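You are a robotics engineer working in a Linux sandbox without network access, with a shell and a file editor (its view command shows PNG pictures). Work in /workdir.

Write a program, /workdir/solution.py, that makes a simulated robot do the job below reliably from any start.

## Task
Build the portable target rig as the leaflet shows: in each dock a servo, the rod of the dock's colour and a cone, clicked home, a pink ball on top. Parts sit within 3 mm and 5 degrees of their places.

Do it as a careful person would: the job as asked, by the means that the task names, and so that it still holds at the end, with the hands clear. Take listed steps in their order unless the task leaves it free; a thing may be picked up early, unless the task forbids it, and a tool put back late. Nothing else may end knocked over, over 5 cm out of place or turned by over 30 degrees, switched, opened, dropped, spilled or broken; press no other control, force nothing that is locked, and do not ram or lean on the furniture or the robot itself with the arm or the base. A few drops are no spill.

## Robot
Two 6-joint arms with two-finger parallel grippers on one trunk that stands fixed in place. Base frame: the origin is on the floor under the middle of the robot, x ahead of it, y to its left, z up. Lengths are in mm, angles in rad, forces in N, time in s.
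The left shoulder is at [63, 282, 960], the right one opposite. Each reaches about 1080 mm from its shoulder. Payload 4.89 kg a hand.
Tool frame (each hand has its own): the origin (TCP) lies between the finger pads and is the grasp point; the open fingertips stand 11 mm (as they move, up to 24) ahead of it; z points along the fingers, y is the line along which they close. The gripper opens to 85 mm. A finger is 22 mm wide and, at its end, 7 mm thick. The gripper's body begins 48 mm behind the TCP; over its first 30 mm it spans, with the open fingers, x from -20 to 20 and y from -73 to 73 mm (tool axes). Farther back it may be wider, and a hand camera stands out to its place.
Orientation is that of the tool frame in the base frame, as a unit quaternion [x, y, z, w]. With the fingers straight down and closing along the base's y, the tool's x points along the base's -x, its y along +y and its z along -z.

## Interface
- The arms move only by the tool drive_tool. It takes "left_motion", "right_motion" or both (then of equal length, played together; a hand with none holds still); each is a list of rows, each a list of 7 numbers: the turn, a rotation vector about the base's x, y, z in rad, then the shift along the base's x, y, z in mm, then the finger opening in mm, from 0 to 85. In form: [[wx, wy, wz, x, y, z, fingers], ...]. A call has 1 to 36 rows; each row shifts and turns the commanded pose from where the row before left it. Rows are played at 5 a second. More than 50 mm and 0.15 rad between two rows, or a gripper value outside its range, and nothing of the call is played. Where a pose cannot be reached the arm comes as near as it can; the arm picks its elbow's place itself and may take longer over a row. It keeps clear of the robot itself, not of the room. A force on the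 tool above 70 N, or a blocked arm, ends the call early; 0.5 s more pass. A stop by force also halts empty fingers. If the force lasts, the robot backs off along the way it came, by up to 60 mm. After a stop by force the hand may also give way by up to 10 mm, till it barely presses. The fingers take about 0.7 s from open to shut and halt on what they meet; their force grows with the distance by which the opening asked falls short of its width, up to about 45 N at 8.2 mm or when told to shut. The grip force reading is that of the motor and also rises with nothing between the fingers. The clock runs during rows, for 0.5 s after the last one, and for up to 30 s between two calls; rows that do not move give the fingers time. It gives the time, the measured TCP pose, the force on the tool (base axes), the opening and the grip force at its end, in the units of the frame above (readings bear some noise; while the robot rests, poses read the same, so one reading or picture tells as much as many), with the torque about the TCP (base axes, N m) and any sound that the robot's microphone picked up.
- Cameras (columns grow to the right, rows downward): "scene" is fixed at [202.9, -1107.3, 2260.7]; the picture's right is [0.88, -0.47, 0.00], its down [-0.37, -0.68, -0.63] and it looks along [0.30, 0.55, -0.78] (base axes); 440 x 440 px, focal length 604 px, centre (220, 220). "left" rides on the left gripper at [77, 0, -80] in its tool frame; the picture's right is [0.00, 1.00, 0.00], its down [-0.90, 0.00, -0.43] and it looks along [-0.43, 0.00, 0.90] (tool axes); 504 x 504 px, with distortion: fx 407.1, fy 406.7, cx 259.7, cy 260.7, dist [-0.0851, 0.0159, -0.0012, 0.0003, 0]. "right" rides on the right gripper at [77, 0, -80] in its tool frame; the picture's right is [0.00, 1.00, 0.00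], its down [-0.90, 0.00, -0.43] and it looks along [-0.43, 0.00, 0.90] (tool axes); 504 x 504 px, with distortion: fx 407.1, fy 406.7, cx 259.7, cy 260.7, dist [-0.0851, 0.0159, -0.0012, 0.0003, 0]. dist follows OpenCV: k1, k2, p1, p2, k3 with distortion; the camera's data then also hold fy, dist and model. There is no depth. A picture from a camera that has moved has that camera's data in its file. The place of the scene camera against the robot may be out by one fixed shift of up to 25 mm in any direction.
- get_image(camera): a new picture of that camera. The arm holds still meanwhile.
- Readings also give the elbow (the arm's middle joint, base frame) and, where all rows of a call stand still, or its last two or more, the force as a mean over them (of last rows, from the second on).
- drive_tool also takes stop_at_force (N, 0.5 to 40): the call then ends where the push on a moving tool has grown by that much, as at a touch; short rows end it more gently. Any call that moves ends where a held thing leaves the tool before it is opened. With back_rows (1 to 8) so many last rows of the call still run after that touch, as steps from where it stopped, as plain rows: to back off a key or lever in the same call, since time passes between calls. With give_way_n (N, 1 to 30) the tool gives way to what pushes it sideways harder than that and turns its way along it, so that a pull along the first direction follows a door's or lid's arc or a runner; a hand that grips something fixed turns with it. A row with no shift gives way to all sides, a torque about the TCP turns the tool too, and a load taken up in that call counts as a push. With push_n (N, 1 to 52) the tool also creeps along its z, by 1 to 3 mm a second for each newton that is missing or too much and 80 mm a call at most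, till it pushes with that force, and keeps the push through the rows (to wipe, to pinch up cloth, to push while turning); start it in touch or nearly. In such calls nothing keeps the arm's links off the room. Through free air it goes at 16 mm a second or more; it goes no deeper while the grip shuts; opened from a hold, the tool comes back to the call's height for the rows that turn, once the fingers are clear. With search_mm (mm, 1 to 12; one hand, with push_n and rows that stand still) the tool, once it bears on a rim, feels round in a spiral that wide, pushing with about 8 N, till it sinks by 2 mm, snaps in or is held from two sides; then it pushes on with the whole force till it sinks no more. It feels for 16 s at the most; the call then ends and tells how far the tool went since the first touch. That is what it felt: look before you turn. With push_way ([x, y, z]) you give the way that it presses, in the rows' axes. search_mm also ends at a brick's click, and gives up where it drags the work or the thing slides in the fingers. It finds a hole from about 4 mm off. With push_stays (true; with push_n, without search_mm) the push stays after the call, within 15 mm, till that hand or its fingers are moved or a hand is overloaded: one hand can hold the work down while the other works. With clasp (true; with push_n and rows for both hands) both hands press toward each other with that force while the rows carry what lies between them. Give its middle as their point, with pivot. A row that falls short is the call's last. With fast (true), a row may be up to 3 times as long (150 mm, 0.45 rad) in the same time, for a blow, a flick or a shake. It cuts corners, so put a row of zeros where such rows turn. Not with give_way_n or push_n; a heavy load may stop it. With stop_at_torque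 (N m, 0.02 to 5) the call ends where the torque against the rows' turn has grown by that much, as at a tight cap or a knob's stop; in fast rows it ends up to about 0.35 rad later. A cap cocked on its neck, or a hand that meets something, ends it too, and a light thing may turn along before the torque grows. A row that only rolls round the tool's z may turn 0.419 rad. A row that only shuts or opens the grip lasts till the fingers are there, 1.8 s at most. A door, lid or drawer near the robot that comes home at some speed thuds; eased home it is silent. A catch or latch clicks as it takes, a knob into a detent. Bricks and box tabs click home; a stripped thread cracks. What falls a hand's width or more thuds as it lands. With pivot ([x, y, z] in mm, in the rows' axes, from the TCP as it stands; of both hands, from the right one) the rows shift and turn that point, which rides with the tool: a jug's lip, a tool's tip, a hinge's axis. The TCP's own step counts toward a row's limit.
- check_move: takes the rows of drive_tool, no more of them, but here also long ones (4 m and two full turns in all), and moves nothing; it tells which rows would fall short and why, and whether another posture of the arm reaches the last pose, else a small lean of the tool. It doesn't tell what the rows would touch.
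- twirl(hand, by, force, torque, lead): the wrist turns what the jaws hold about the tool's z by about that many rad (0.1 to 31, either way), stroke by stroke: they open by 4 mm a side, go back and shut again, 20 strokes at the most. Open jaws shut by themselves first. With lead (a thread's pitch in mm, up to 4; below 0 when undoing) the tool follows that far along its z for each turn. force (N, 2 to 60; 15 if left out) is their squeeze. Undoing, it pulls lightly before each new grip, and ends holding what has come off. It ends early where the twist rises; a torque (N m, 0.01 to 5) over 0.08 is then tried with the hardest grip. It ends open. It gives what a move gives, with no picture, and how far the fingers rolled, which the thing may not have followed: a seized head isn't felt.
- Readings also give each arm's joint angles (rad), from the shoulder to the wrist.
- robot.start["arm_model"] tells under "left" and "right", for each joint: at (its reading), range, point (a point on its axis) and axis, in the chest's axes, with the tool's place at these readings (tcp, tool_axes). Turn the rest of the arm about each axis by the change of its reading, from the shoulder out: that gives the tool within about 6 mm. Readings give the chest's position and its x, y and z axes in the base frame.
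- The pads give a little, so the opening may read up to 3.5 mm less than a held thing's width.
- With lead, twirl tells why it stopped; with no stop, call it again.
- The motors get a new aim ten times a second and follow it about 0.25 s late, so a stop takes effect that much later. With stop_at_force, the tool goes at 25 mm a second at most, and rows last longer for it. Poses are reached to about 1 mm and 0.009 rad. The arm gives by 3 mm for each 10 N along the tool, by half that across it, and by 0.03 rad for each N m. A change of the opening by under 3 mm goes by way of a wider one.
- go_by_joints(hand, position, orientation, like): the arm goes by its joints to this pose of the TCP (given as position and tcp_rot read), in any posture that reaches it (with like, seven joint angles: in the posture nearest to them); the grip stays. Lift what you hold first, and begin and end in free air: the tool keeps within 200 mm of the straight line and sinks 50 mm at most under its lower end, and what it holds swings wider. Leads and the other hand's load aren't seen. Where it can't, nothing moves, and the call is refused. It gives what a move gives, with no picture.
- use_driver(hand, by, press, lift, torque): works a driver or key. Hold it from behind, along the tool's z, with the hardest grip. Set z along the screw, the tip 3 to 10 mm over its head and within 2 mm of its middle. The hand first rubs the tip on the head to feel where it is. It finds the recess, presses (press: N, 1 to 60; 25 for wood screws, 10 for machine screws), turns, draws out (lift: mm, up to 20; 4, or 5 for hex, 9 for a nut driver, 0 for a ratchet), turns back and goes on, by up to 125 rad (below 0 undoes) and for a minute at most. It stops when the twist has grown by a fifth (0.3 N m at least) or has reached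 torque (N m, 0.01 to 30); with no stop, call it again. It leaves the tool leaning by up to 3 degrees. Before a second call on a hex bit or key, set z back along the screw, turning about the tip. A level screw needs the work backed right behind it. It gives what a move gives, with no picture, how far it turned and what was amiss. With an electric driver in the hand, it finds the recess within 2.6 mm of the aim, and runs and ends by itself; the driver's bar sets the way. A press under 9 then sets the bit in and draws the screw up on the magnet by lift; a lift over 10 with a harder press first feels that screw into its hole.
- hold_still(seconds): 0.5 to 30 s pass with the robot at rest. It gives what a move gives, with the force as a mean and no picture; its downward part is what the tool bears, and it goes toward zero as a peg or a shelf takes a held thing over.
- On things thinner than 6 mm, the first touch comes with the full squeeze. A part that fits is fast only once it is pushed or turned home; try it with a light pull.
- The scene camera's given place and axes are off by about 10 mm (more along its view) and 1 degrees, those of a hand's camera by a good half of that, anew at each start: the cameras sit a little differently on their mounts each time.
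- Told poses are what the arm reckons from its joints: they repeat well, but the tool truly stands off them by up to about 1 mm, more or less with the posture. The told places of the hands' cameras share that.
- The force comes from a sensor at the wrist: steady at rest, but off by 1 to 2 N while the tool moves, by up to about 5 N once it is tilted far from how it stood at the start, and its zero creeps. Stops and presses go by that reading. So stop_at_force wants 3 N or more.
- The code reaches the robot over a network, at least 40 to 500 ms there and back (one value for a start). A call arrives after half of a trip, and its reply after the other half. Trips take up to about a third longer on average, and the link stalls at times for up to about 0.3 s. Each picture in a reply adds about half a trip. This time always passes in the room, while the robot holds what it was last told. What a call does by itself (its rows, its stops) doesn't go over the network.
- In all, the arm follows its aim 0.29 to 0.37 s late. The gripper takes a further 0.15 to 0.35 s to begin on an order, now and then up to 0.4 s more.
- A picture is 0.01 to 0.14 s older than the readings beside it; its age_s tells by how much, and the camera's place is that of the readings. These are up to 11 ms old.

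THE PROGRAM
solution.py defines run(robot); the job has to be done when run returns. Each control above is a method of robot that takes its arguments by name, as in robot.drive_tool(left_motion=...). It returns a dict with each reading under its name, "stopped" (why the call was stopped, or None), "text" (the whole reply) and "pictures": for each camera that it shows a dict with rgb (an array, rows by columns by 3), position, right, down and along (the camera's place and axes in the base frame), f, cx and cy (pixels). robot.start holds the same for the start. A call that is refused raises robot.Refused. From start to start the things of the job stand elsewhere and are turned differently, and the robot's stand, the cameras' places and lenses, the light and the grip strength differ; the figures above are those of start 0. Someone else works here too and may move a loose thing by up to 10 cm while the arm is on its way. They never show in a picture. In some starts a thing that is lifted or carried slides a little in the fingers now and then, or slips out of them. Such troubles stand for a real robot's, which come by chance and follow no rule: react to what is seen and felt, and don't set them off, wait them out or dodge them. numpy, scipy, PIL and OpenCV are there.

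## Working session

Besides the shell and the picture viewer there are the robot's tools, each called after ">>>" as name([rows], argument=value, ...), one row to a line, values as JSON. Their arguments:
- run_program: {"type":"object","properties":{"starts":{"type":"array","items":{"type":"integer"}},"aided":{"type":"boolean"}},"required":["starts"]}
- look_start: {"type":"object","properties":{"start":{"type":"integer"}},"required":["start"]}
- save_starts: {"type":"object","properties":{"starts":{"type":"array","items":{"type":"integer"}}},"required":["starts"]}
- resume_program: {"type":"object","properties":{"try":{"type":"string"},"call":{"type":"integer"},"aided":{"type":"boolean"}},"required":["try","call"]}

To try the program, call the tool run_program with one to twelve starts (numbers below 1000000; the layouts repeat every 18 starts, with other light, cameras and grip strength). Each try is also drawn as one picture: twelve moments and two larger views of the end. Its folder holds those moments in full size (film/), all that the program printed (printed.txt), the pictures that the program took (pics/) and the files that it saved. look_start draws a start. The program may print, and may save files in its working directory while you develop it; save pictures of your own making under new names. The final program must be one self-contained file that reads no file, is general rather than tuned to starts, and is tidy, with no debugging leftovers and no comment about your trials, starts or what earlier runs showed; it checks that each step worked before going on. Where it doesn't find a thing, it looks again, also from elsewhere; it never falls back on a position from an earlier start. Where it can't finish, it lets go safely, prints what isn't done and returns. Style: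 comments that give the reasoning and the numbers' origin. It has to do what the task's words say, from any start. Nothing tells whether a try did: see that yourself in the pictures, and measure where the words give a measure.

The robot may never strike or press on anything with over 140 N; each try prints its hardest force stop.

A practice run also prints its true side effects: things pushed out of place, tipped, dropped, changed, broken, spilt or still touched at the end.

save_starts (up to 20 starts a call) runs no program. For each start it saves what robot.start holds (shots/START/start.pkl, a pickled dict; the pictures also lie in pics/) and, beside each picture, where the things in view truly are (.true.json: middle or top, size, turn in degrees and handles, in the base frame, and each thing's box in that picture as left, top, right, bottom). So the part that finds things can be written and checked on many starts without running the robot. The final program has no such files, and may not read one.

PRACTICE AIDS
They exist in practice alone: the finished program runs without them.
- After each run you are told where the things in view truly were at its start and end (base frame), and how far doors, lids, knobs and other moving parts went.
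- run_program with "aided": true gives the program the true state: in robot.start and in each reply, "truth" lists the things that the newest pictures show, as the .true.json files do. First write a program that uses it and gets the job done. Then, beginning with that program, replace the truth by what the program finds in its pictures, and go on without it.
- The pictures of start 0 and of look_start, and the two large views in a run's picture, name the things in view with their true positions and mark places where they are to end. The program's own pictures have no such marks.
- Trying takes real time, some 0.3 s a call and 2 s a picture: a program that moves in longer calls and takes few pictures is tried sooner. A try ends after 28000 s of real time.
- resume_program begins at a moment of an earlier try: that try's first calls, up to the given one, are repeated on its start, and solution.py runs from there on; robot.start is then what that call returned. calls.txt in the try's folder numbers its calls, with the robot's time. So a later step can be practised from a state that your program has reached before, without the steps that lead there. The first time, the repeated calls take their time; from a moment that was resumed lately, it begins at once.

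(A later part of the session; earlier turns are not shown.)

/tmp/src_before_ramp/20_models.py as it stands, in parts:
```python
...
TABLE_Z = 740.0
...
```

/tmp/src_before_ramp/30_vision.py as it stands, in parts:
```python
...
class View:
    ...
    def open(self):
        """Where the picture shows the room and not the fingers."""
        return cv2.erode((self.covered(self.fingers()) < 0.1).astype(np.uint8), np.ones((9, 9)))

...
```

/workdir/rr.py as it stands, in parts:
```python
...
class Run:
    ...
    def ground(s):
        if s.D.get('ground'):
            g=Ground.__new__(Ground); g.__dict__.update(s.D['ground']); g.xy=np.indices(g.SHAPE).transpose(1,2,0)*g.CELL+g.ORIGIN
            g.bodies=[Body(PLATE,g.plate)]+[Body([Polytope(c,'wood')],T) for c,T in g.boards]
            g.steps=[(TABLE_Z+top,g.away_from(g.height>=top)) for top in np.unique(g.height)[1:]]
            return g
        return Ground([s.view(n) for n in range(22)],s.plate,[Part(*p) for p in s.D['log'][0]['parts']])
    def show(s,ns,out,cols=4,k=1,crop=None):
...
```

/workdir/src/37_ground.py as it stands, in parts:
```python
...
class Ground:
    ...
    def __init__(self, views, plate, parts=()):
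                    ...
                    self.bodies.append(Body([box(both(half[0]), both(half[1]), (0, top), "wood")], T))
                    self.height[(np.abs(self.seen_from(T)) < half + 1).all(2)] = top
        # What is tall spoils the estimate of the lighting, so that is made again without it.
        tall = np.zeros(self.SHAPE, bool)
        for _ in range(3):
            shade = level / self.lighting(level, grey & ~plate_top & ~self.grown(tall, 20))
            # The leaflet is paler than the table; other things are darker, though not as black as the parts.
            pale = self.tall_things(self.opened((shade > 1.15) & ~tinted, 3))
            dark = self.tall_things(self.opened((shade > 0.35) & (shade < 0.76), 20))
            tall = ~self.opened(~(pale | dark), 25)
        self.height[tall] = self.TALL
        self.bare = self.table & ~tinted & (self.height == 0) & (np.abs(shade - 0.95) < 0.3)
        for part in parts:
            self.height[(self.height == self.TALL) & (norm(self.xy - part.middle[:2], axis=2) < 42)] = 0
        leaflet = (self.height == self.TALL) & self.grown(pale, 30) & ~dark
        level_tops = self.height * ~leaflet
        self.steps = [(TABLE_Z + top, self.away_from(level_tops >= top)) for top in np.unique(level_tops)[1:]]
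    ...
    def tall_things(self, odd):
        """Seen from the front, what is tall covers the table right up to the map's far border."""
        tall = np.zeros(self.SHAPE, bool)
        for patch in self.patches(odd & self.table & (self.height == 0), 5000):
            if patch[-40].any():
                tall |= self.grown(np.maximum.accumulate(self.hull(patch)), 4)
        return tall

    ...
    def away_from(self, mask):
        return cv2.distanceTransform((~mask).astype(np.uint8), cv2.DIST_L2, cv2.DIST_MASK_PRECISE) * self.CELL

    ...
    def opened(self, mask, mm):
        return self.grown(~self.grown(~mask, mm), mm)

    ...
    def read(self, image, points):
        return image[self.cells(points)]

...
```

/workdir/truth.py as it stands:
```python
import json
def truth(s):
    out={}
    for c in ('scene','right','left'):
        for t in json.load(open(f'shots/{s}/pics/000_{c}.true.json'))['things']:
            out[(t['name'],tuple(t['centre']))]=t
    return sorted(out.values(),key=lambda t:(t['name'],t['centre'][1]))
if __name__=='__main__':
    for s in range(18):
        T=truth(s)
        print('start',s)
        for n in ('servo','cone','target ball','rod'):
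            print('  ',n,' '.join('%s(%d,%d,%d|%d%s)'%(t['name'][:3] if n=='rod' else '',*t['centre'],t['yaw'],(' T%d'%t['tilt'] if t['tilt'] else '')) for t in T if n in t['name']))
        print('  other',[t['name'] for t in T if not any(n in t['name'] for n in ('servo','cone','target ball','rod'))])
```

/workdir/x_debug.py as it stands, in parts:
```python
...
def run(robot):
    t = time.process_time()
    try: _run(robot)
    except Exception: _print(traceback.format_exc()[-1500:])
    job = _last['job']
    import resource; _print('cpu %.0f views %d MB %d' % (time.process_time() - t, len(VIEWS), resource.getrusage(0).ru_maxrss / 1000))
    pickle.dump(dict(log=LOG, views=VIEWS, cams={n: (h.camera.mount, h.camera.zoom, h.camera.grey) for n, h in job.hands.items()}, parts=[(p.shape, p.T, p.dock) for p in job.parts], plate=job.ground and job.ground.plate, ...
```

```bash
cd /workdir; cat src/45_grips.py src/50_hands.py src/65_close.py
```

```text
# ---------------------------------------------------------------------------
# Choosing grips
# ---------------------------------------------------------------------------
# T is the tool's pose in the part's frame; width is the part's between the pads, opening the fingers' as they come.
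Grip = namedtuple("Grip", "T width opening cost")
BACK_OFF = 70.0
# How far a part must rise to be well clear of a hole, a dock or a socket.
LIFT = {"servo": 30.0, "rod": 42.0, "cone": 36.0, "ball": 40.0}


def shut_gap(shape, grip):
    return BALL_SQUEEZED if shape == "ball" else grip.width


def backed(tools, mm):
    return tools @ pose(-mm * EZ)


def raised(tools, mm):
    return pose(mm * EZ) @ tools


def pinches(shape, fallen):
    """Height on the part's axis, width, how far the fingertips reach past that point, azimuths, tilts and cost."""
    usual = (-56, -48, -40, -30, -15, 0, 12, 24, 32, 40, 48, 56, 64)
    across = (-135, -120, -105, -90, -75, -60, -45, 36, 45, 52, 60, 75, 90, 105, 120, 135)
    if shape == "servo":
        ways = [(36, 26.8, 12, [0], usual, 0), (45, 47.8, 14, [90], usual, 0),
                (78, 15.5, 8, range(0, 180, 15), (-48, -32, 24, 32, 40, 48, 56), 4)]
        more = [(36, 26.8, 12, [0], usual + across, 1), (14, 26.8, 10, [0], across, 2), (45, 47.8, 9, [90], usual + across, 1),
                (45, 47.8, 3, [90], across, 1.5), (13, 34.7, 6, [90], across, 2), (76, 15.5, 6, (0, 90), across, 4)]
    elif shape == "cone":
        ways = [(53.7, 2 * CONE_R, 15, [0], usual, 0)]
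        more = [(53.7, 2 * CONE_R, 8, [0], usual + across + (-160, 160), 1),
                *((8, 15.5, depth, [0], across + (-160, 160, 180), 2) for depth in (0, 5))]
    elif shape == "ball":
        ways, more = [(0, 2 * BALL_R, 11, [0], [0], 0)], [(0, 2 * BALL_R, 5, [0], [0], 1)]
    else:
        top = ROD_LENGTH[shape]
        ways = [(43, 13, 12, [0], usual, 0), (max(top - 60, 72), 8, 12, [0], usual, 0.7),
                (top - 22, 8, 12, [0], usual, 1.5)]
        # On a rod that lies, the pads' lower corners must stay 1.5 mm above its underside. With the tool tilted only
        # those corners grip, about 19 mm times the tilt's cosine short of where the tool's axis meets the rod.
        places = [(42, 13, 0), (9, 8, 3)] + [(height, 8, 1.5) for height in np.linspace(top - 9, 78, top // 35)]
        more = [(height - 19 * cos, width, (width / 2 - 1.5 - 11 * abs(cos)) / np.sqrt(1 - cos ** 2), [0], [tilt], cost)
                for height, width, cost in places for tilt, cos in zip(across, np.cos(rad(across)))]
    return more if fallen else ways


@cache
def grips(shape, fallen=False):
    """The ways to hold a part, with the tool tilted against the part's axis; there are more for one that has fallen.

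    Best is a tilt of about 25 degrees with the camera beneath: it then sees the part and its seat from the side."""
    found = []
    for height, width, depth, azimuths, tilts, cost in pinches(shape, fallen):
        for azimuth, tilt in itertools.product(azimuths, tilts):
            R = turn(rad(azimuth) * EZ) @ turn(-rad(tilt) * EY) @ FINGERS_DOWN
            grip = Grip(pose(height * EZ - (fingertip(width) - depth) * R[:, 2], R), width, width + (9 if fallen else 16),
                        cost + min(((abs(tilt) - 25) / 30) ** 2, 2.5) + (tilt < 0))
            spheres = hand_spheres(grip.opening)
            on_the_way = apply(grip.T, spheres[:, :3] - np.arange(0, BACK_OFF, 10)[:, None, None] * EZ)
            if (part_distance(shape, on_the_way) - spheres[:, 3]).min() > 2:
                found.append(grip)
    return found


@cache
def symmetries(shape):
    """Turns of a part that leave it as it is, and what each costs: a ball is best taken from above."""
    about_z = [turn(a * EZ) for a in np.arange(0, 2 * np.pi, np.pi if shape == "servo" else np.pi / 12)]
    tilts = (-75, -60, -45, -30, -15, 0, 12, 24, 32, 40, 48, 56) if shape == "ball" else (0,)
    cants = (0, -18, 18) if shape == "ball" else (0,)
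    turns = [(pose(R=R @ turn(-rad(tilt) * EY) @ turn(rad(cant) * EX)), ((abs(tilt) - 15) / 30) ** 2 + (tilt < 0) + abs(cant) / 6)
             for R in about_z for tilt in tilts for cant in cants]
    return np.array([T for T, _ in turns]), np.array([cost for _, cost in turns])


def carried_spheres(shape, grip):
    part = BEADS[shape]
    return np.vstack([hand_spheres(shut_gap(shape, grip)), np.c_[apply(inverse(grip.T), part[:, :3]), part[:, 3]]])


def lift_for(part, room):
    """How far to raise a part straight up: less than usual where something overhangs it."""
    heights, beads = np.linspace(8, LIFT[part.kind], 8), BEADS[part.shape]
    centres = apply(part.T, beads[:, :3]) + heights[:, None, None] * EZ
    return heights[(np.minimum(room.clearance(centres, beads[:, 3]), 3) + heights / 30).argmax()]


def rate(arm, room, shape, grip, T):
    """What it costs to use a grip on a part at T (inf if it cannot be done), and T turned by the best symmetry.

    Taking and putting are the same way, run in opposite directions: the open hand goes along its own axis,
    and the shut hand straight up or down."""
    turns, cost = symmetries(shape)
    poses, lift = T @ turns, LIFT[kind_of(shape)]
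    tools, wide, shut = poses @ grip.T, hand_spheres(grip.opening), hand_spheres(shut_gap(shape, grip))
    stops = [(tools, wide), (backed(tools, BACK_OFF), wide), (raised(tools, lift), shut),
             (tools, shut), (raised(tools, lift / 2), shut), *((backed(tools, mm), wide) for mm in (15, 32, 50))]
    left, least, strain = np.arange(len(tools)), np.full(len(tools), room.FAR), np.zeros(len(tools))
    for at, spheres in stops:
        q, reachable = arm.solve(at[left])
        left, q = left[reachable], q[reachable]
        if len(left):
            least[left] = np.minimum(least[left], room.clearance(*arm.spheres(q, spheres)))
            strain[left] = np.maximum(strain[left], arm.strain(q))
            left = left[least[left] > 0.8]
        if not len(left):
            return np.inf, T
    total = cost[left] + strain[left] + arm.bad_luck(tools[left]) + 24 / np.minimum(least[left], 15)
    return total.min(), poses[left[total.argmin()]]


def strokes(arm, room, part, way, lengths):
    """For each length the best stroke of the shut fingertips that pushes a part that far: start, end and cost."""
    spheres, turns = hand_spheres(0), Rotation.random(1500, random_state=0).as_matrix()
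    turns = turns[turns[:, 2, 2] < -0.35]
    # First the fingers' lowest point is put just under the part's middle; then they are drawn back until clear of it.
    tips = spheres[spheres[:, 2] > -15]
    at = tips[:, :3] @ turns.transpose(0, 2, 1)
    lowest = (at[..., 2] - tips[:, 3]).min(1)
    origins = part.middle - turns[:, :, 2] * fingertip(0) * (1, 1, 0) - (lowest[:, None] + 3) * EZ
    for _ in range(30):
        touching = (part_distance(part.shape, apply(inverse(part.T), at + origins[:, None])) - tips[:, 3]).min(1) < 3
        origins[touching] -= 4 * way
    tools = np.array([pose(origin, R) for origin, R in zip(origins, turns)])

    def room_at(tools, room):
        q, reachable = arm.solve(tools)
        least = np.full(len(tools), -1.0)
        least[reachable] = room.clearance(*arm.spheres(q[reachable], spheres))
        return least

    least, with_part = np.full(len(tools), room.FAR), Room(room.ground, room.things + [part])
    for mm in (0, BACK_OFF, 15, 32, 50):
        least = np.minimum(least, room_at(backed(tools, mm), with_part))
        tools, least = tools[least > 0.8], least[least > 0.8]
    starts, ends, costs = [], [], np.full(len(lengths), np.inf)
    for k, length in enumerate(lengths):
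        pushed = pose((length + 5) * way) @ tools
        least = np.minimum(least, room_at(pushed, room))
        if not (least > 0.8).any():
            break
        cost = np.where(least > 0.8, 6 / np.clip(least, 0.8, 15) + arm.bad_luck(tools), np.inf)
        starts.append(tools[cost.argmin()])
        ends.append(pushed[cost.argmin()])
        costs[k] = cost.min()
    return starts, ends, costs


# ---------------------------------------------------------------------------
# Driving the arms
# ---------------------------------------------------------------------------
ROW_MM, ROW_RAD, ROWS_A_CALL = 46.0, 0.14, 36


class Hand:
    """One arm with its gripper and camera. Both hands share the newest readings."""

    def __init__(self, name, robot, readings):
        self.name, self.robot, self.readings = name, robot, readings
        self.arm, self.camera, self.side = Arm(name, robot.start), Camera(), HANDS[name]
        self.opening, self.clicked = FULL_GAP, False

    def read(self, key):
        return np.asarray(self.readings[f"{self.name}_{key}"], float)

    @property
    def tool(self):
        return pose(self.read("position"), Rotation.from_quat(self.read("tcp_rot")).as_matrix())

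    @property
    def gap(self):
        return float(np.clip(self.read("finger_gap"), 0, FULL_GAP))

    @property
    def angles(self):
        return self.arm.solve(self.tool[None])[0][0]

    def miss(self, tool):
        return norm(self.tool[:3, 3] - tool[:3, 3])

    def play(self, rows, **options):
        """Play rows of turn and shift, in as many calls as it takes; return why they were stopped, if they were."""
        rows = [[*map(float, row), float(self.opening)] for row in rows]
        for first in range(0, len(rows), ROWS_A_CALL):
            reply = self.robot.drive_tool(**{f"{self.name}_motion": rows[first:first + ROWS_A_CALL]}, **options)
            self.readings.update(reply)
            self.clicked |= "snap" in str(reply.get("heard"))
            if reply["stopped"]:
                break
        return reply["stopped"]

    def move(self, corners, step=ROW_MM, **options):
        """Go along straight lines, and let the arm catch up for one more row.

        Rows are relative, so the first corner stands for where the tool is now."""
        chain = [corners[0], *np.vstack([line_poses(A, B, step, ROW_RAD) for A, B in zip(corners, corners[1:])])]
        rows = [np.r_[rotvec(B[:3, :3] @ A[:3, :3].T), B[:3, 3] - A[:3, 3]] for A, B in zip(chain, chain[1:])]
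        return self.play(rows + [np.zeros(6)], **options)

    def travel(self, corners, pace):
        """Go along straight lines in joint space; pace is the share of the full speed."""
        chain = [self.tool]
        for a, b in zip([self.angles, *corners], corners):
            dense = self.arm.place(joint_line(self.arm, a, b, 4))[0]
            for T in dense[:-1]:
                step = twist_between(chain[-1], T)
                if norm(step[3:]) > pace * (ROW_MM - 6) or norm(step[:3]) > pace * (ROW_RAD - 0.035):
                    chain.append(T)
            # The arm lags by a third of a second, and would cut the corner without a pause there.
            chain += [dense[-1]] * 2
        return self.move(chain[:-1])

    def wait(self, rows=1, **options):
        return self.play([np.zeros(6)] * rows, **options)

    def load(self):
        """The downward force on the tool, as a mean at rest."""
        self.wait(3)
        return -self.read("mean force")[2]

    def set_fingers(self, opening):
        """Move the fingers and wait until they rest: they may begin up to 0.75 s late, and creep into foam."""
        self.opening = opening
        self.wait(2)
        for _ in range(5):
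            before = self.gap
            if abs(before - opening) < 1 or (self.wait() is None and abs(self.gap - before) < 0.5):
                break

    def let_go(self, opening):
        self.set_fingers(opening)
        self.move([self.tool, backed(self.tool, BACK_OFF)], step=15)

    def set_down(self):
        """If the fingers hold something, lower it until it touches whatever is beneath, and let go."""
        if self.gap > self.opening + 1.5:
            self.move([self.tool, raised(self.tool, TABLE_Z - self.tool[2, 3])], step=5, stop_at_force=5)
            self.let_go(min(self.gap + 30, FULL_GAP))

    def look(self):
        picture = self.robot.get_image(camera=self.name)["pictures"][self.name]
        return View(picture, self.camera, self.gap)


# ---------------------------------------------------------------------------
# Close looks
# ---------------------------------------------------------------------------
WIDE_REACHES = (22, 16, 11, 7, 5, 3, 2)


def without_spin(part, T):
    """A round part's pose T, turned back about its axis to match the part's pose: that turn cannot be seen."""
    if part.kind == "servo":
        return T
    R = part.T[:3, :3]
    return pose(T[:3, 3], R if part.kind == "ball" else swing(R[:, 2], T[:3, 2]) @ R)


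def measure(part, spread, about, view, others, plate, reaches=(8, 5, 3, 3, 2)):
    """A part as one view shows it, with the merit of that fit."""
    spread = np.multiply(spread, [1e-3] * 3 + [1] * 3) if part.kind == "ball" else spread
    result = fit(part.body.solids, part.T, spread, about, [view], others, reaches)
    seen = Part(part.shape, without_spin(part, result.T), part.dock)
    return judge(seen, result, [view], others + view.fingers(), plate), seen


def measure_resting(part, view, others, plate):
    """A loose part near where it is expected. It may have shifted or turned, but it keeps its height."""
    tip, sink = (0.004, 1.2) if part.lean < 0.1 else (0.008, 0.5) if part.kind == "rod" else (0.04, 1.2)
    near = measure(part, (tip, tip, 0.06, 2, 2, sink), pose(part.middle), view, others, plate)
    if near[0] > 0.55:
        return near
    # A rod has about 7 degrees of play in the rack.
    tip = 0.05 if part.kind == "rod" and part.lean < 0.2 else tip
    wide = measure(part, (tip, tip, 0.2, 6, 6, sink), pose(part.middle), view, others, plate, WIDE_REACHES)
    return max(near, wide, key=lambda entry: entry[0])


def ends_found(part, view, others):
    """The share of the edges across a part's axis that show in place. A rod's long sides fit almost any slide."""
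    line = outline(view, part.body, others + view.fingers())
    across = np.abs(line.normals @ unit(view.project(part.middle) - view.project(part.T[:3, 3]))) > 0.8
    if not across.any():
        return 0.0
    offset, strength = find_edges(view, view.project(apply(part.T, line.points[across])), line.normals[across],
                                  line.contrast[across], 5)
    return np.mean((np.abs(offset) < 2) & (strength > 0.1))


def measure_held(shape, grip, view, others, plate):
    """A held part. The pads fix it across their faces; along them it may have slid down, or turned."""
    shape = "squeezed ball" if shape == "ball" else shape
    part = Part(shape, view.tool @ inverse(grip.T))
    pinch = backed(view.tool, 12 - fingertip(grip.width))
    fits = [measure(part, (0.008, 0.015, 0.008, 1.0, 0.4, 1.0), pinch, view, others, plate)]

    def score(entry):
        merit, seen = entry
        return 0.6 * merit + 0.4 * ends_found(seen, view, others) if seen.kind == "rod" else merit

    if score(fits[0]) < 0.6:
        across = view.tool[:3, 1]
        down = unit(across * across[2] - EZ)
        for slide, tip in itertools.product(range(0, 60 if part.kind == "rod" else 40, 8),
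                                            (0,) if part.kind == "ball" else (0, -0.2, 0.2)):
            slid = Part(shape, twisted(pinch, (0, tip, 0, 0, 0, 0)) @ inverse(pinch) @ shifted(part.T, slide * down))
            fits.append(measure(slid, (0.02, 0.15, 0.02, 6, 0.5, 6), pinch, view, others, plate, WIDE_REACHES))
            if score(fits[-1]) > 0.7:
                break
    # A slide is believed only where it explains the picture clearly better.
    return max(fits, key=lambda entry: score(entry) + 0.1 * (entry is fits[0]))
```

```bash
cd /workdir; sed -n 85,135p src/70_job.py; cat src/60_finding.py
```

```text
        for target, distance, *angles in aims:
            tools = np.array([aimed(target, distance + extra, *angles) for extra in (0, 60, 120, 180)])
            q, usable = hand.arm.solve(tools)
            usable &= self.room().clearance(*hand.arm.spheres(q, spheres)) > 20
            if usable.any() and self.reach(hand, tools[usable.argmax()], FULL_GAP):
                views.append(hand.look())
        return views

    def survey(self):
        """Look over the whole table with both hands, calibrate on the plate, and map the ground and the parts.

        Each later survey looks from somewhat different places."""
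        views, plate = [], None
        shift = self.random.uniform(-40, 40, 3) * (1, 1, 0) * (self.ground is not None)
        for hand in self.hands.values():
            s = hand.side
            above = self.sweep(hand, [((840, s * y, TABLE_Z) + shift, 510, 0, 25, 0) for y in (650, 430, 210, -10)])
            if self.ground is None and above:
                hand.camera.grey = table_colour(above)
            views += above
            plate = find_plate(views)
            middle = apply(plate, (-10, 30 * s, PLATE_H)) if plate is not None else np.array([800, 0, TABLE_Z])
            # Rolled views tell the camera's mount from the plate's place; flat ones show the parts from the side.
            views += self.sweep(hand, [(middle + shift, 380, -25 * s, 20, 75), (middle + shift, 380, -25 * s, 20, -75),
                                       (middle + shift, 380, -25 * s, 38, 0),
                                       ((930, 200 * s, 760) + shift, 400, 0, 25, 0),
                                       ((930, 480 * s, 760) + shift, 400, 0, 25, 0),
                                       ((730, 520 * s, 760) + shift, 400, 25 * s, 42, 0),
                                       ((720, 300 * s, 760) + shift, 400, -15 * s, 42, 0)])
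        plate = find_plate(views)
        result = calibrate(views, plate) if plate is not None else None
        if result is None or result.quality < 0.5:
            return
        self.parts = [seated(part.kind, part.dock, result.T) if part.dock else part for part in self.parts]
        self.ground = Ground(views, result.T, self.parts)
        self.take_stock(views)
        self.ground = Ground(views, result.T, self.parts)

    def look_round(self, place):
        """Look at a place from several sides, and find the parts that are missing there."""
        target, views = np.array([np.clip(place[0], 680, 1000), place[1], TABLE_Z + 30]), []
        for hand in sorted(self.hands.values(), key=lambda hand: -hand.side * target[1]):
            toward = np.degrees(heading(target - hand.arm.base))
            if len(views) < 4:
                views += self.sweep(hand, [(target, 370, toward + aside + self.random.uniform(-8, 8), pitch, 0)
                                           for aside, pitch in ((-45, 32), (0, 40), (45, 32), (20, 12), (-20, 18))])
        if len(views) > 1:
            self.take_stock(views)

    def take_stock(self, views):
        """Strike off the parts that are not where they were (those clicked home cannot leave); look for all missing."""


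# ---------------------------------------------------------------------------
# Finding the parts
# ---------------------------------------------------------------------------
PART_COUNT = {"servo": 5, "cone": 5, "ball": 5, **dict.fromkeys(ROD_LENGTH, 1)}
CELL = 4.0


def views_of(point, views, most):
    """The nearest views that show a point."""
    shown = [view for view in views if view.shows(point)]
    return sorted(shown, key=lambda view: norm(view.T[:3, 3] - point))[:most]


def evidence(view, ground):
    """For each pixel and each of SIGNS: 1 where it shows, -1 where not, 0 where the picture cannot tell."""
    uv = np.mgrid[0:view.size[1]:4, 0:view.size[0]:4][::-1].transpose(1, 2, 0) + 1.5
    on_table = ground.read(ground.table, view.on_plane(uv, TABLE_Z)).reshape(uv.shape[:2])
    shown = 2 * view.signs(ground.plate) - 1
    # The floor is as dark as the parts, and a ball may hide a black part.
    shown[cv2.resize(on_table.astype(np.float32), view.size) < 0.99, 0] = 0
    shown[view.mask("pink") > 0, 0] = 0
    return np.pad((shown * view.open[..., None])[1:-1, 1:-1], ((1, 1), (1, 1), (0, 0)))


def read_pixels(image, uv, sign):
    u, v = (np.clip(np.rint(uv[..., k]), 0, image.shape[1 - k] - 1).astype(int) for k in (0, 1))
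    return image[v, u, sign]


def marked_cells(shown, ground, wanted):
    """For each of SIGNS the cells over the table in whose direction most views show it (none for white: that is all)."""
    xy = ground.xy[::2, ::2][wanted[::2, ::2]]
    layers = []
    for z in np.arange(TABLE_Z + 3, TABLE_Z + 100, CELL):
        cells = np.c_[xy, np.full(len(xy), z)]
        total = sum(read_pixels(image, view.project(cells), slice(None)).astype(np.float32) for view, image in shown.items())
        layers.append([cells[(total[:, sign] > 1.2) & (name != "white")] for sign, name in enumerate(SIGNS)])
    return [np.vstack(marked) for marked in zip(*layers)]


def cells_beside(part, cells):
    return [marked[part_distance(part.shape, apply(inverse(part.T), marked)) > 5] for marked in cells]


def rest_turns(shape, leaning):
    """The ways in which a part can come to rest on level ground, or else leaning on something."""
    def round_z(R, count, span=2 * np.pi):
        return [turn(span * k / count * EZ) @ R for k in range(count)]

    if shape == "ball":
        return [np.eye(3)]
    if leaning:
        step = rad(7 if shape in ROD_LENGTH else 20)
        return [R for lean in np.arange(step, np.pi, step)
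                for spin in round_z(np.eye(3), 4 if shape == "servo" else 1, np.pi)
                for R in round_z(turn(lean * EY) @ spin, int(2 * np.pi * np.sin(lean) / step) + 1)]
    if shape == "cone":
        return [np.eye(3), turn(np.pi * EX)] + round_z(LYING["cone"][0], 16)
    if shape == "servo":
        return round_z(np.eye(3), 8, np.pi) + round_z(LYING["servo"][0], 16) + round_z(LYING["servo"][1], 16)
    return [np.eye(3)] + round_z(LYING["rod"][0], 60)


@cache
def faces(shape, direction):
    """Points on a 4 mm lattice that look black or coloured from a direction, and the sign of each."""
    middle, toward = middle_of(shape), unit(np.array(direction) + 1e-3)
    reach = max(middle[2], BALL_R) + 16
    lattice = np.mgrid[-reach:reach:CELL, -reach:reach:CELL, 0:1].reshape(3, -1).T
    eye = middle + 500 * toward
    rays = unit(middle + lattice @ (swing(EZ, toward) @ turn(0.4 * EZ)).T - eye)
    depth, colour, _ = cast(eye, rays, [Body(SOLIDS[shape], np.eye(4))])
    hit, sign = np.nonzero(norm(colour[:, None] - [LOOKS[name] for name in SIGNS], axis=2) < 0.01)
    return eye + rays[hit] * depth[hit, None], sign


# Heights on a part's axis that show one sign from nearly all sides. The second is for when the first is hidden,
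# or hangs over the table's edge.
ANCHORS = {"servo": [(73, "black"), (15, "black")], "cone": [(42, "black"), (12, "black")], "ball": [(0, "pink")],
           "white": [(70, "black"), (112, "black")], **{colour: [(41, colour)] for colour in ROD_LENGTH if colour in HUES}}


def proposals(shape, anchor, cells, shown, ground, leaning):
    """(area, part) for resting parts that account for a good deal of what the views show."""
    point, sign = anchor[0] * EZ, SIGNS.index(anchor[1])
    tiles, tile_of = np.unique(cells[sign][:, :2] // 48, axis=0, return_inverse=True)
    rests = [(R, Part(shape, pose(-R @ point, R)).bounds[0][2]) for R in rest_turns(shape, leaning)]
    found = []
    for tile in range(len(tiles)):
        anchors = cells[sign][tile_of.ravel() == tile]
        middle = anchors.mean(0)
        level = 80 if leaning else min(ground.read(ground.height, anchors).max(), RACK_H)
        views = views_of(middle, shown, 5)
        shifts = [view.project(anchors) - view.project(middle) for view in views]
        for R, below in rests:
            gap = anchors[:, 2] + below - TABLE_Z
            resting = np.flatnonzero((gap > (-14 if shape == "ball" else -3)) & (gap < level + 3))
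            if len(resting) and len(views) > 1:
                score, most = 0.0, 0
                for view, shift in zip(views, shifts):
                    points, signs = faces(shape, tuple(np.rint(4 * unit((view.T[:3, 3] - middle) @ R))))
                    uv = view.project(middle + (points - point) @ R.T)
                    score = score + read_pixels(shown[view], uv + shift[resting, None], signs).sum(1, dtype=float)
                    most += len(points)
                if score.max() > {"cone": 0.3, "ball": 0.3, "servo": -0.05, "white": 0.15}.get(shape, -0.2) * most:
                    found.append((score.max() / len(views), Part(shape, pose(anchors[resting[score.argmax()]] - R @ point, R))))
    return sorted(found, key=lambda entry: -entry[0])[:25 if leaning else None]


def filling(part, views, others, plate):
    """How many of a part's points that are not hidden look as they should, and how many there are."""
    right = total = 0.0
    for view in views:
        eye = view.T[:3, 3]
        points, signs = faces(part.shape, tuple(np.rint(8 * unit((eye - part.middle) @ part.T[:3, :3]))))
        points = apply(part.T, points)
        uv = view.project(points)
        seen = (view.within(uv) & (view.sample(view.open, uv) > 0)
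                & (cast(eye, unit(points - eye), others)[0] > norm(points - eye, axis=1)))
        right, total = right + read_pixels(view.signs(plate), uv, signs)[seen].sum(dtype=float), total + seen.sum()
    return right, total


def judge(part, result, views, others, plate):
    """A fit's merit: the share of its edges that are found times the share of its faces that look right."""
    right, total = filling(part, views, others, plate)
    return result.quality * right / (total + 5)


def is_gone(part, views, others, plate):
    """Whether the views show a good piece of the part's place, and no part there."""
    right, total = filling(part, views, others, plate)
    return total > 25 and right < 0.35 * total


def overlap(a, b):
    """Whether two parts would have to share space."""
    if norm(a.middle - b.middle) > 150:
        return False
    return (part_distance(b.shape, apply(inverse(b.T) @ a.T, BEADS[a.shape][:, :3])) < 2).mean() > 0.2


def settled(part, ground):
    """A part that seems to lean a little stands upright, and one that lies touches the ground."""
    axis = part.T[:3, 2]
    if part.lean < 0.1:
        R, gap = swing(axis, EZ) @ part.T[:3, :3], 0.0
    else:
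        # A round part is turned about its axis so that one of the grips comes from straight above.
        R = part.T[:3, :3] if part.kind == "servo" else swing(EZ, axis) @ turn(heading(axis) * EZ)
        lowest = part.corners[part.corners[:, 2].argmin()]
        gap = lowest[2] - TABLE_Z - ground.read(ground.height, lowest)
    return Part(part.shape, pose(part.middle - R @ middle_of(part.shape) - gap * (-12 < gap < 3) * EZ, R))


def find_parts(views, ground, known, seats):
    """The parts that the views show on the ground or in open seats, other than the known ones.

    A wrong guess has a merit of under 0.4; a rod, which is glossy and thin, seldom gets more than 0.7."""
    shown = {view: evidence(view, ground) for view in views}
    # A ball may have rolled into the gap beside the table.
    cells = marked_cells(shown, ground, ground.grown(ground.table, 60) & ground.grown(ground.height < ground.TALL, 30))
    for part in known:
        cells = cells_beside(part, cells)
    wanted = {shape: count - sum(part.shape == shape for part in known) for shape, count in PART_COUNT.items()}
    tried, results, sure = [], [], list(known)

    def lacking(shape):
        return sum(part.shape == shape for part in sure) < PART_COUNT[shape]

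    def guesses():
        yield from (Part(seat.shape, raised(seat.T, up)) for seat in seats for up in (0, 6) if known)
        for k, leaning in ((0, False), (1, False), (0, True)):
            tried.clear()
            queue = [entry for shape in filter(lacking, wanted) for anchor in ANCHORS[shape][k:k + 1]
                     for entry in proposals(shape, anchor, cells, shown, ground, leaning)]
            yield from (guess for _, guess in sorted(queue, key=lambda entry: -entry[0]))

    for guess in guesses():
        alike = sum(other.shape == guess.shape and abs(other.lean - guess.lean) < 0.3
                    and norm(other.middle - guess.middle) < 30 for other in tried)
        if alike >= 3 or not lacking(guess.shape) or any(overlap(guess, part) for part in sure):
            continue
        tried.append(guess)
        seen_by = views_of(guess.middle, views, 7)
        others = ground.bodies + [part.body for part in sure if norm(part.middle - guess.middle) < 200]
        spread = np.r_[[1e-4 if guess.kind == "ball" else 0.15] * 3, [5] * 3]
        result = fit(guess.body.solids, guess.T, spread, pose(guess.middle), seen_by, others, (6, 5, 4, 3, 2, 2))
        part = Part(guess.shape, result.T)
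        merit = judge(part, result, seen_by, others, ground.plate)
        results.append((merit, part))
        if merit > (0.5 if part.kind == "rod" else 0.62) and not any(overlap(part, other) for other in sure):
            sure.append(part)
            cells[:] = cells_beside(part, cells)
    found = []
    for merit, part in sorted(results, key=lambda entry: -entry[0]):
        if (merit > (0.3 if part.shape in HUES else 0.43 if part.shape == "white" else 0.37) and wanted[part.shape] > 0
                and not any(overlap(part, other) for other in [*known, *found])):
            wanted[part.shape] -= 1
            found.append(part)
    find_parts.results = results
    return [settled(part, ground) for part in found]
```

```bash
cd /workdir; cat src/40_arm.py; cat tp.py; cat mc.py; cat dev.py
```

```text
# ---------------------------------------------------------------------------
# Arm kinematics and keeping clear
# ---------------------------------------------------------------------------
HANDS = {"left": 1, "right": -1}


def cross(a, b):
    return np.stack([a[..., i] * b[..., j] - a[..., j] * b[..., i] for i, j in ((1, 2), (2, 0), (0, 1))], -1)


def dot(a, b):
    return (a * b).sum(-1)


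class Arm:
    """Closed-form model of one arm, elbow up, with its lengths taken from robot.start["arm_model"].

    Angles: heading of the arm's plane, shoulder (from upright), elbow (from straight),
    wrist pitch (from level), wrist lean (out of the plane), roll of the tool."""

    # The joints' ranges less a margin; the elbow keeps 6 mm of reach in hand, and the lean
    # stays well away from 90 degrees, where the wrist is singular.
    LOW = np.array([-1.7, -0.9, 0.24, -1.3, -1.2, -2.95])
    HIGH = np.array([1.7, 1.5, 2.5, 1.6, 1.2, 2.95])

    def __init__(self, hand, start):
        model = start["arm_model"][hand]
        base, _, _, elbow, wrist, lean, roll = np.array(model["point"], float)
        across, pitch_axis = np.array(model["axis"][1]), np.array(model["axis"][5])
        # Out of the other arm's way and of its pictures, before the table's edge.
        self.parked = pose((470, 450 * HANDS[hand], 1100), FINGERS_DOWN)
        self.mishaps = []
        self.base = base + start["chest position"]
        self.upper, self.fore = (norm(np.cross(v, across)) for v in (elbow - base, wrist - elbow))
        self.offset = (lean - base) @ across
        self.knuckle = abs((roll - lean) @ pitch_axis)
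        self.tool = norm(np.array(model["tcp"]) - lean - pitch_axis * ((roll - lean) @ pitch_axis))

    def solve(self, Ts):
        """Angles for a stack of tool poses, and which of the poses can be reached."""
        z, x = Ts[:, :3, 2], Ts[:, :3, 0]
        to = Ts[:, :3, 3] - self.tool * z - self.base
        plane = np.arctan2(to[:, 1], to[:, 0]) - np.arcsin(np.clip(self.offset / norm(to[:, :2], axis=1), -1, 1))
        ahead, across = self.axes(plane)
        knuckle = unit(cross(z, across))
        wrist = to - self.knuckle * knuckle
        out, up = dot(wrist, ahead), wrist[:, 2]
        elbow = np.arccos(np.clip((out ** 2 + up ** 2 - self.upper ** 2 - self.fore ** 2)
                                  / (2 * self.upper * self.fore), -1, 1))
        shoulder = np.arctan2(out, up) - np.arctan2(self.fore * np.sin(elbow), self.upper + self.fore * np.cos(elbow))
        q = np.c_[plane, shoulder, elbow, np.arctan2(knuckle[:, 2], dot(knuckle, ahead)),
                  np.arcsin(np.clip(dot(z, across), -1, 1)), np.arctan2(dot(cross(-knuckle, x), z), dot(-knuckle, x))]
        return q, ((q > self.LOW) & (q < self.HIGH)).all(1) & (q[:, 1:4].sum(1) < 4.6)

    def strain(self, q):
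        """A cost that grows toward the joints' limits, where there is no room left for corrections."""
        spare = np.minimum(q - self.LOW, self.HIGH - q)
        return 3 * (np.maximum(1 - spare / 0.3, 0) ** 2).sum(1) + 0.2 * q[:, 5] ** 2 + 0.7 * q[:, 4] ** 2

    def bad_luck(self, Ts):
        """A cost for tool poses like those in which a grip has failed before; three failures rule a pose out."""
        failures = np.zeros(len(Ts))
        for T in self.mishaps:
            alike = (Ts[:, :3, :3] * T[:3, :3]).sum((1, 2)) > 1 + 2 * np.cos(0.45)
            failures += alike & (norm(Ts[:, :3, 3] - T[:3, 3], axis=1) < 25)
        return np.where(failures < 3, 4 * failures, np.inf)

    @staticmethod
    def axes(plane):
        c, s = np.cos(plane), np.sin(plane)
        return np.c_[c, s, 0 * c], np.c_[-s, c, 0 * c]

    def place(self, q):
        """Tool poses for a stack of angles, and spheres round the arm's links."""
        ahead, across = self.axes(q[:, 0])
        cos, sin = np.cos(q)[:, :, None], np.sin(q)[:, :, None]
        bend = (q[:, 1] + q[:, 2])[:, None]
        elbow = self.base + self.upper * (sin[:, 1] * ahead + cos[:, 1] * EZ)
        wrist = elbow + self.fore * (np.sin(bend) * ahead + np.cos(bend) * EZ)
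        knuckle = cos[:, 3] * ahead + sin[:, 3] * EZ
        z = -cos[:, 4] * cross(knuckle, across) + sin[:, 4] * across
        x = -cos[:, 5] * knuckle - sin[:, 5] * cross(z, knuckle)
        inner = wrist + self.offset * across
        head = inner + self.knuckle * knuckle
        Ts = np.tile(np.eye(4), (len(q), 1, 1))
        Ts[:, :3] = np.stack([x, cross(z, x), z, head + self.tool * z], -1)
        # The forearm takes up 61 mm round its axis, to a little past the wrist, and the wrist's housings 40 mm.
        # The spheres have about 6 mm to spare.
        links = [(elbow, elbow + self.offset * across, 66, 3), (elbow, wrist + 0.03 * (wrist - elbow), 68, 11),
                 (wrist, inner, 46, 5), (inner - 20 * knuckle, head, 47, 5), (head - 20 * z, head + 70 * z, 47, 4)]
        centres = np.concatenate([np.linspace(a, b, n, axis=1) for a, b, _, n in links], 1)
        return Ts, centres, np.concatenate([np.full(n, r) for _, _, r, n in links])

    def spheres(self, q, carried):
        """Centres and radii of the arm's spheres and of those that its tool carries."""
        Ts, centres, radii = self.place(q)
        moved = carried[:, :3] @ Ts[:, :3, :3].transpose(0, 2, 1) + Ts[:, None, :3, 3]
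        return np.concatenate([moved, centres], 1), np.r_[carried[:, 3], radii]


class Room:
    """What there is to bump into: the ground, and parts as (shape, pose)."""

    FAR = 30.0  # clearances are not told apart beyond this

    def __init__(self, ground, parts):
        self.ground, self.things = ground, list(parts)
        self.parts = [(part.shape, inverse(part.T), *part.bounds) for part in parts]

    def clearance(self, centres, radii):
        """The least free distance for each row of spheres."""
        least = (self.ground.distance(centres) - radii).min(1, initial=self.FAR)
        flat, flat_radii = centres.reshape(-1, 3), np.tile(radii, len(centres))
        if not self.parts:
            return least
        low_enough = np.flatnonzero(flat[:, 2] - flat_radii < max(high[2] for *_, high in self.parts) + self.FAR)
        for shape, to_part, low, high in self.parts:
            near = low_enough
            for axis in (1, 0, 2):
                value, slack = flat[near, axis], flat_radii[near] + self.FAR
                near = near[(value > low[axis] - slack) & (value < high[axis] + slack)]
            if len(near):
                distance = part_distance(shape, apply(to_part, flat[near])) - flat_radii[near]
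                np.minimum.at(least, near // len(radii), distance)
        return least


def line_poses(A, B, step, turn_step=0.1):
    """Poses on the straight way from A (left out) to B."""
    spin, shift = rotvec(B[:3, :3] @ A[:3, :3].T), B[:3, 3] - A[:3, 3]
    count = int(max(1, np.ceil(norm(shift) / step), np.ceil(norm(spin) / turn_step)))
    return np.array([pose(A[:3, 3] + s * shift, turn(s * spin) @ A[:3, :3]) for s in np.arange(1, count + 1) / count])


def joint_line(arm, a, b, step):
    """Angles from a (left out) to b, so dense that no part of the hand moves by more than about step."""
    Ts = arm.place(np.linspace(a, b, 9))[0]
    travel = norm(np.diff(Ts[:, :3, 3], axis=0), axis=1).max() * 8 + 120 * np.abs(b - a)[3:].sum()
    return np.linspace(a, b, int(np.ceil(travel / step)) + 2)[1:]


class Passage:
    """The search for a free way between two tool poses.

    Ways are lines in joint space, which cannot leave the arm's range. They keep a margin, except that
    close to an end they may be as tight as that end is."""

    def __init__(self, arm, room, carried, start, goal):
        self.arm, self.room, self.carried = arm, room, carried
        self.ends = arm.solve(np.array([start, goal]))[0]
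        self.end_room = self.clearance(self.ends) - 1.5

    def clearance(self, q):
        return self.room.clearance(*self.arm.spheres(q, self.carried))

    def advance(self, a, b, margin):
        """How far the line from a to b is free: b itself if all of it is."""
        q = joint_line(self.arm, a, b, min(0.85 * margin, 12))
        away = np.abs(q[:, None] - self.ends).max(2) * 700
        needed = np.minimum(self.end_room + 0.1 * np.maximum(away - 25, 0), margin).min(1)
        blocked = np.flatnonzero(self.clearance(q) < needed)
        return b if not len(blocked) else q[blocked[0] - 2] if blocked[0] > 1 else a

    def plain(self, margin):
        """The corners of a way that is direct or leads over raised and drawn-back copies of its ends, or None."""
        copies = []
        for T in self.arm.place(self.ends)[0]:
            inward = unit((self.arm.base - T[:3, 3]) * (1, 1, 0))
            copies += [shifted(T, up * EZ + back * inward)
                       for up in (0, 40, 90, 150, 220, 300) for back in (0, 50, 120, 220)]
            copies += [shifted(T, up * EZ - back * T[:3, 2]) for up in (0, 40) for back in (50, 110)]
        q, usable = self.arm.solve(np.array(copies))
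        nodes = np.vstack([self.ends, q[usable & (self.clearance(q) >= margin)]])
        at = self.arm.place(nodes)[0][:, :3, 3]
        cost = norm(at[:, None] - at, axis=2) + 100 * norm(nodes[:, None] - nodes, axis=2) + 40
        nodes, checked = list(nodes), set()
        # Lazy search: take the cheapest way, check its legs, drop one that is blocked, and again.
        for _ in range(120):
            before = dijkstra(cost, indices=0, return_predecessors=True)[1]
            way = [1]
            while before[way[-1]] >= 0:
                way.append(before[way[-1]])
            if len(way) == 1:
                break
            for a, b in zip(way[1:], way):
                if (a, b) not in checked and self.advance(nodes[a], nodes[b], margin) is not nodes[b]:
                    cost[a, b] = cost[b, a] = 0
                    break
                checked.add((a, b))
            else:
                return [nodes[k] for k in way[-2::-1]]
        return None

    def winding(self, margin):
        """The corners of a way out of a pocket, or None: two random trees grow from the ends until they meet."""
        random, spread = np.random.default_rng(0), np.array([0.1, 0.15, 0.3, 0.25, 0.25, 0.4])
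        trees = [[[end]] for end in self.ends]

        def nearest(tree, q):
            return tree[norm(([branch[-1] for branch in tree] - q) / spread, axis=1).argmin()]

        for k in range(500):
            tree, other = trees[k % 2], trees[1 - k % 2]
            aim = np.clip(tree[random.integers(len(tree))][-1] + spread * random.normal(size=6), Arm.LOW, Arm.HIGH)
            branch = nearest(tree, aim)
            tip = self.advance(branch[-1], aim, margin)
            if tip is not branch[-1]:
                tree.append(branch + [tip])
                mate = nearest(other, tip)
                if self.advance(mate[-1], tip, margin) is tip:
                    return self.straightened((tree[-1] + mate[::-1])[::-1 if k % 2 else 1], margin)
        return None

    def straightened(self, way, margin):
        corners, at = [], 0
        while at < len(way) - 1:
            at = next((k for k in range(len(way) - 1, at + 1, -1) if self.advance(way[at], way[k], margin) is way[k]), at + 1)
            corners.append(way[at])
        return corners

    def any(self):
        """A wide margin is best: a part may have slid down in the fingers, or been moved by someone."""
        return self.plain(28.0) or self.plain(14.0) or self.winding(14.0) or self.winding(8.0)


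def aimed(target, distance, azimuth, pitch, roll=0.0):
    """The tool pose whose camera looks at target from that far, pitch degrees off straight down."""
    along = turn(rad(azimuth) * EZ) @ turn(-rad(pitch) * EY) @ -EZ
    R = turn(rad(azimuth) * EZ) @ swing(FINGERS_DOWN @ CAMERA_IN_TOOL[:3, 2], turn(-rad(pitch) * EY) @ -EZ)
    R = turn(rad(roll) * along) @ R @ FINGERS_DOWN
    return pose(np.asarray(target, float) - distance * along - R @ CAMERA_IN_TOOL[:3, 3], R)
from dev import *
from multiprocessing import Pool
start=pickle.load(open('shots/0/start.pkl','rb'))
arms={h:Arm(h,start) for h in HANDS}
def world(s):
    F=[Part(*e) for e in pickle.load(open(f'cache/parts{s}.pkl','rb'))]
    V,P=load(s); return Ground(V,P,F),F
def tilt(m): return int(round(np.degrees(np.arctan2(-m.grip.T[2,0],-m.grip.T[2,2]))))
def one(s):
    G,F=world(s); out=[]; t0=time.time(); tidied=False
    q={h:arms[h].parked for h in HANDS}
    for step in range(40):
        pl=Planner(arms,G,F)
        kinds=[k for k in KINDS if pl.open_seats(k) and any(p.kind==k for p in pl.loose)]
        if not kinds: break
        for m in pl.moves(kinds[0],not tidied):
            if not pl.has_way(m,q[m.hand]): out.append('NOWAY %s %s'%(m.part.shape,m.hand)); continue
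            break
        else:
            out.append('STUCK '+str([(p.shape,p.middle) for p in pl.loose if p.kind==kinds[0]])); break
        c,T=rate(arms[m.hand],pl.room([m.part]),m.part.shape,m.grip,m.goal.T)
        q={h:arms[h].parked for h in HANDS}; q[m.hand]=backed(T@m.grip.T,BACK_OFF); tidied|=bool(m.goal.dock)
        F=[p for p in F if p is not m.part]+[m.goal]
        if not m.goal.dock or m.cost>11: out.append('%s(%d,%d)>%s %.0f %s t%d w%d'%(m.part.shape,*m.part.middle[:2],m.goal.dock or '(%d,%d%s)'%(*m.goal.middle[:2],'L'*int(m.goal.lean>.3)),m.cost,m.hand[0],tilt(m),m.grip.width))
    return f'{s} {step} {time.time()-t0:.0f}s: '+'; '.join(out)
if __name__=='__main__':
    with Pool(2) as pool:
        for r in pool.imap(one,[int(a) for a in sys.argv[1:]] or range(18)): print(r,flush=True)
from tp import *
W={}
def scene(kind,seed):
    rng=np.random.default_rng(seed); s=[0,2,4][seed%3]
    if s not in W: W[s]=world(s)
    G,F=W[s]; k=KINDS.index(kind)
    order=['white','green','yellow','blue','red'] if k<2 else ['red','blue','yellow','green','white']
    n=rng.integers(5)
    P=[seated(kk,d,G.plate) for kk in KINDS[:k] for d in DOCK_AT]+[seated(kind,d,G.plate) for d in order[:n]]
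    shape=order[n] if kind=='rod' else kind
    room=Room(G,P)
    while True:
        at=apply(G.plate,(rng.uniform(-130,130),rng.uniform(-220,220),0))
        Rs={'ball':[np.eye(3)],'cone':[turn(rad(-71.5)*EY)]*4+[turn(np.pi*EX)],'servo':[turn(rad(90)*EX)]*2+[turn(rad(80)*EY),np.eye(3)],'rod':[turn(rad(-90)*EY)]}[kind]
        R=turn(rng.uniform(0,7)*EZ)@Rs[rng.integers(len(Rs))]
        p=Part(shape,pose(at-R@middle_of(shape),R))
        c=p.corners if kind!='ball' else (p.middle-29*EZ)[None]
        h=G.read(G.height,c)
        if kind=='rod': c=apply(p.T,BEADS[shape][:,:3])-6.5*EZ; h=G.read(G.height,c)
        if h.max()>12 : continue
        p=Part(shape,shifted(p.T,(TABLE_Z+h-c[:,2]).max()*EZ))
        b=BEADS[shape]; r=b[:,3]*(1 if kind=='ball' else .75)
        if room.clearance(apply(p.T,b[:,:3])[None],r)[0]>-1.5: return G,P,p,n
def one(a):
    kind,seed=a; G,P,p,n=scene(kind,seed); t=time.time()
    rel=apply(inverse(G.plate),p.middle); p0=p
    for tries in range(4):
        pl=Planner(arms,G,P+[p]); res='none' if not pl.takes(p) else 'noput'; m=None
        for m in itertools.islice(pl.moves(kind,False),8):
            res='noway'
            if pl.has_way(m,arms[m.hand].parked): res='nonudge' if isinstance(m,Nudge) else 'fit' if m.goal.dock else 'aside'; break
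        if res!='nonudge': break
        d=m.end[:3,3]-m.start[:3,3]; T=shifted(p.T,d-5*unit(d)); q=Part(p.shape,T)
        c=q.corners if kind!='ball' else (q.middle-29*EZ)[None]
        p=Part(p.shape,shifted(T,(TABLE_Z+np.minimum(G.read(G.height,c),10)-c[:,2]).max()*EZ))
    return res+'+%d'%tries*(tries>0),seed,int(n),int(rel[0]),int(rel[1]),int(np.degrees(p0.lean)),int(np.degrees(heading(p0.T[:3,2]))),time.time()-t
if __name__=='__main__':
    from collections import Counter
    N=int(sys.argv[1])
    with Pool(2) as pool:
        for kind in sys.argv[2:] or KINDS:
            R=pool.map(one,[(kind,i) for i in range(N)],1)
            print(kind,dict(Counter(r[0] for r in R)),'t %.1f max %.0f'%(np.mean([r[-1] for r in R]),max(r[-1] for r in R)),[r[:-1] for r in R if r[0][:2]=='no'],flush=True)
import os; os.environ['OMP_NUM_THREADS']=os.environ['OPENBLAS_NUM_THREADS']='1'
import glob,pickle,time,sys,json
for _f in sorted(glob.glob('/workdir/src/*.py')): exec(compile(open(_f).read(),_f,'exec'))
from vm import mont
np.set_printoptions(precision=2,suppress=True,linewidth=170)
def draw(view,bodies,others=(),k=2,crop=None,gamma=0.65):
    im=cv2.resize((255*(view.rgb/255.)**gamma).astype(np.uint8),None,fx=k,fy=k,interpolation=cv2.INTER_CUBIC)
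    for b in bodies:
        l=outline(view,b,[o for o in list(others)+list(bodies) if o.T is not b.T]+view.fingers())
        if not len(l.points): continue
        uv=view.project(apply(b.T,l.points))
        off,st=find_edges(view,uv,l.normals,l.contrast,3)
        for p,o,s in zip(uv,off,st):
            q=np.round((p+.5)*k-.5).astype(int); im[max(q[1],0):q[1]+1+(k>1.5),max(q[0],0):q[0]+1+(k>1.5)]=(0,255,0) if abs(o)<1.3 and s>.1 else (255,0,0)
    if crop is not None:
        c,w=crop; c=np.round(view.project(c)*k).astype(int); im=cv2.copyMakeBorder(im,w,w,w,w,cv2.BORDER_CONSTANT); c=np.clip(c,0,int(504*k)-1); im=im[c[1]:c[1]+2*w,c[0]:c[0]+2*w]
    return im
from truth import truth
def load(s,cal=True):
    f=glob.glob(f'/workdir/runs/00[678]_start{s}/views.pkl')[0]
    S=pickle.load(open(f,'rb')); cams={h:Camera() for h in HANDS}
    V=[View(e['pic'],cams[e['hand']],85) for e in S]
    for v,e in zip(V,S): v.tag,v.hand=e['tag'],e['hand']
    for h in HANDS: cams[h].grey=table_colour([v for v in V if v.hand==h and v.tag=='survey'])
    cf=f'/workdir/cache/cal{s}.pkl'
    if cal and os.path.exists(cf):
        plate,ms,nd=pickle.load(open(cf,'rb'))
        for h in HANDS: cams[h].mount,cams[h].zoom=ms[h]
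        for v,n in zip(V,nd): v.nudge=n
        return V,plate
    P=find_plate([v for v in V if v.hand=='left' and v.tag=='survey'])
    F=calibrate(V,P); os.makedirs('/workdir/cache',exist_ok=True)
    pickle.dump((F.T,{h:(c.mount,c.zoom) for h,c in cams.items()},[v.nudge for v in V]),open(cf,'wb'))
    print(s,F.T[:3,3],'%.2f'%np.degrees(heading(F.T[:3,0])),'q %.2f'%F.quality,*[f'{twist_between(np.eye(4),c.mount)*[57.3,57.3,57.3,1,1,1]} {c.zoom:.4f}' for c in cams.values()])
    return V,F.T
```

```bash
cd /workdir; python3 - <<'E'
import re
p='src/37_ground.py'; s=open(p).read()
s=s.replace("dark = self.tall_things(self.opened((shade > 0.35) & (shade < 0.76), 20))","dark = self.tall_things(self.opened((shade > 0.35) & (shade < 0.76) & ~pale, 20))")
open(p,'w').write(s)
p='x_debug.py'; s=open(p).read()
s=s.replace("height=job.ground.height.astype(np.float32), boards","height=job.ground.height.astype(np.float32), steps=[(t, a.astype(np.float32)) for t, a in job.ground.steps], beside_leaflet=job.ground.beside_leaflet.astype(np.float32), behind_leaflet=job.ground.behind_leaflet.astype(np.float32), boards")
open(p,'w').write(s)
p='rr.py'; s=open(p).read()
s=s.replace("            g.steps=[(TABLE_Z+top,g.away_from(g.height>=top)) for top in np.unique(g.height)[1:]]\n            return g\n","            if 'steps' in s.D['ground']: return g\n")
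open(p,'w').write(s)
E
cat t.py | head -40
```

```text
from tp import *
ims=[]
for s in range(18):
    G,F=world(s)
    zs=np.arange(0,345,10.); H=np.zeros(G.SHAPE)
    for z in zs: H[G.distance(np.dstack([G.xy,np.full(G.SHAPE,TABLE_Z+z+.5)]))<=0]=z+5
    V,_=load(s); col=G.from_above(V,[v.open for v in V],TABLE_Z)
    im=np.clip(col*170,0,255).astype(np.uint8)
    for lv,c in ((1,(255,0,0)),(100,(0,200,0)),(200,(0,0,255)),(300,(255,0,255))):
        cs,_=cv2.findContours((H>lv).astype(np.uint8),cv2.RETR_LIST,cv2.CHAIN_APPROX_NONE); cv2.drawContours(im,cs,-1,c,2)
    ims.append(cv2.resize(im[:130:-1,::-1],None,fx=.7,fy=.7,interpolation=cv2.INTER_AREA))
mont(ims,'/tmp/a.png',3,1,[str(i) for i in range(18)])
```

```bash
cd /workdir; time python3 t.py
```

```text
real	0m29.596s
user	0m29.881s
sys	0m0.627s
```

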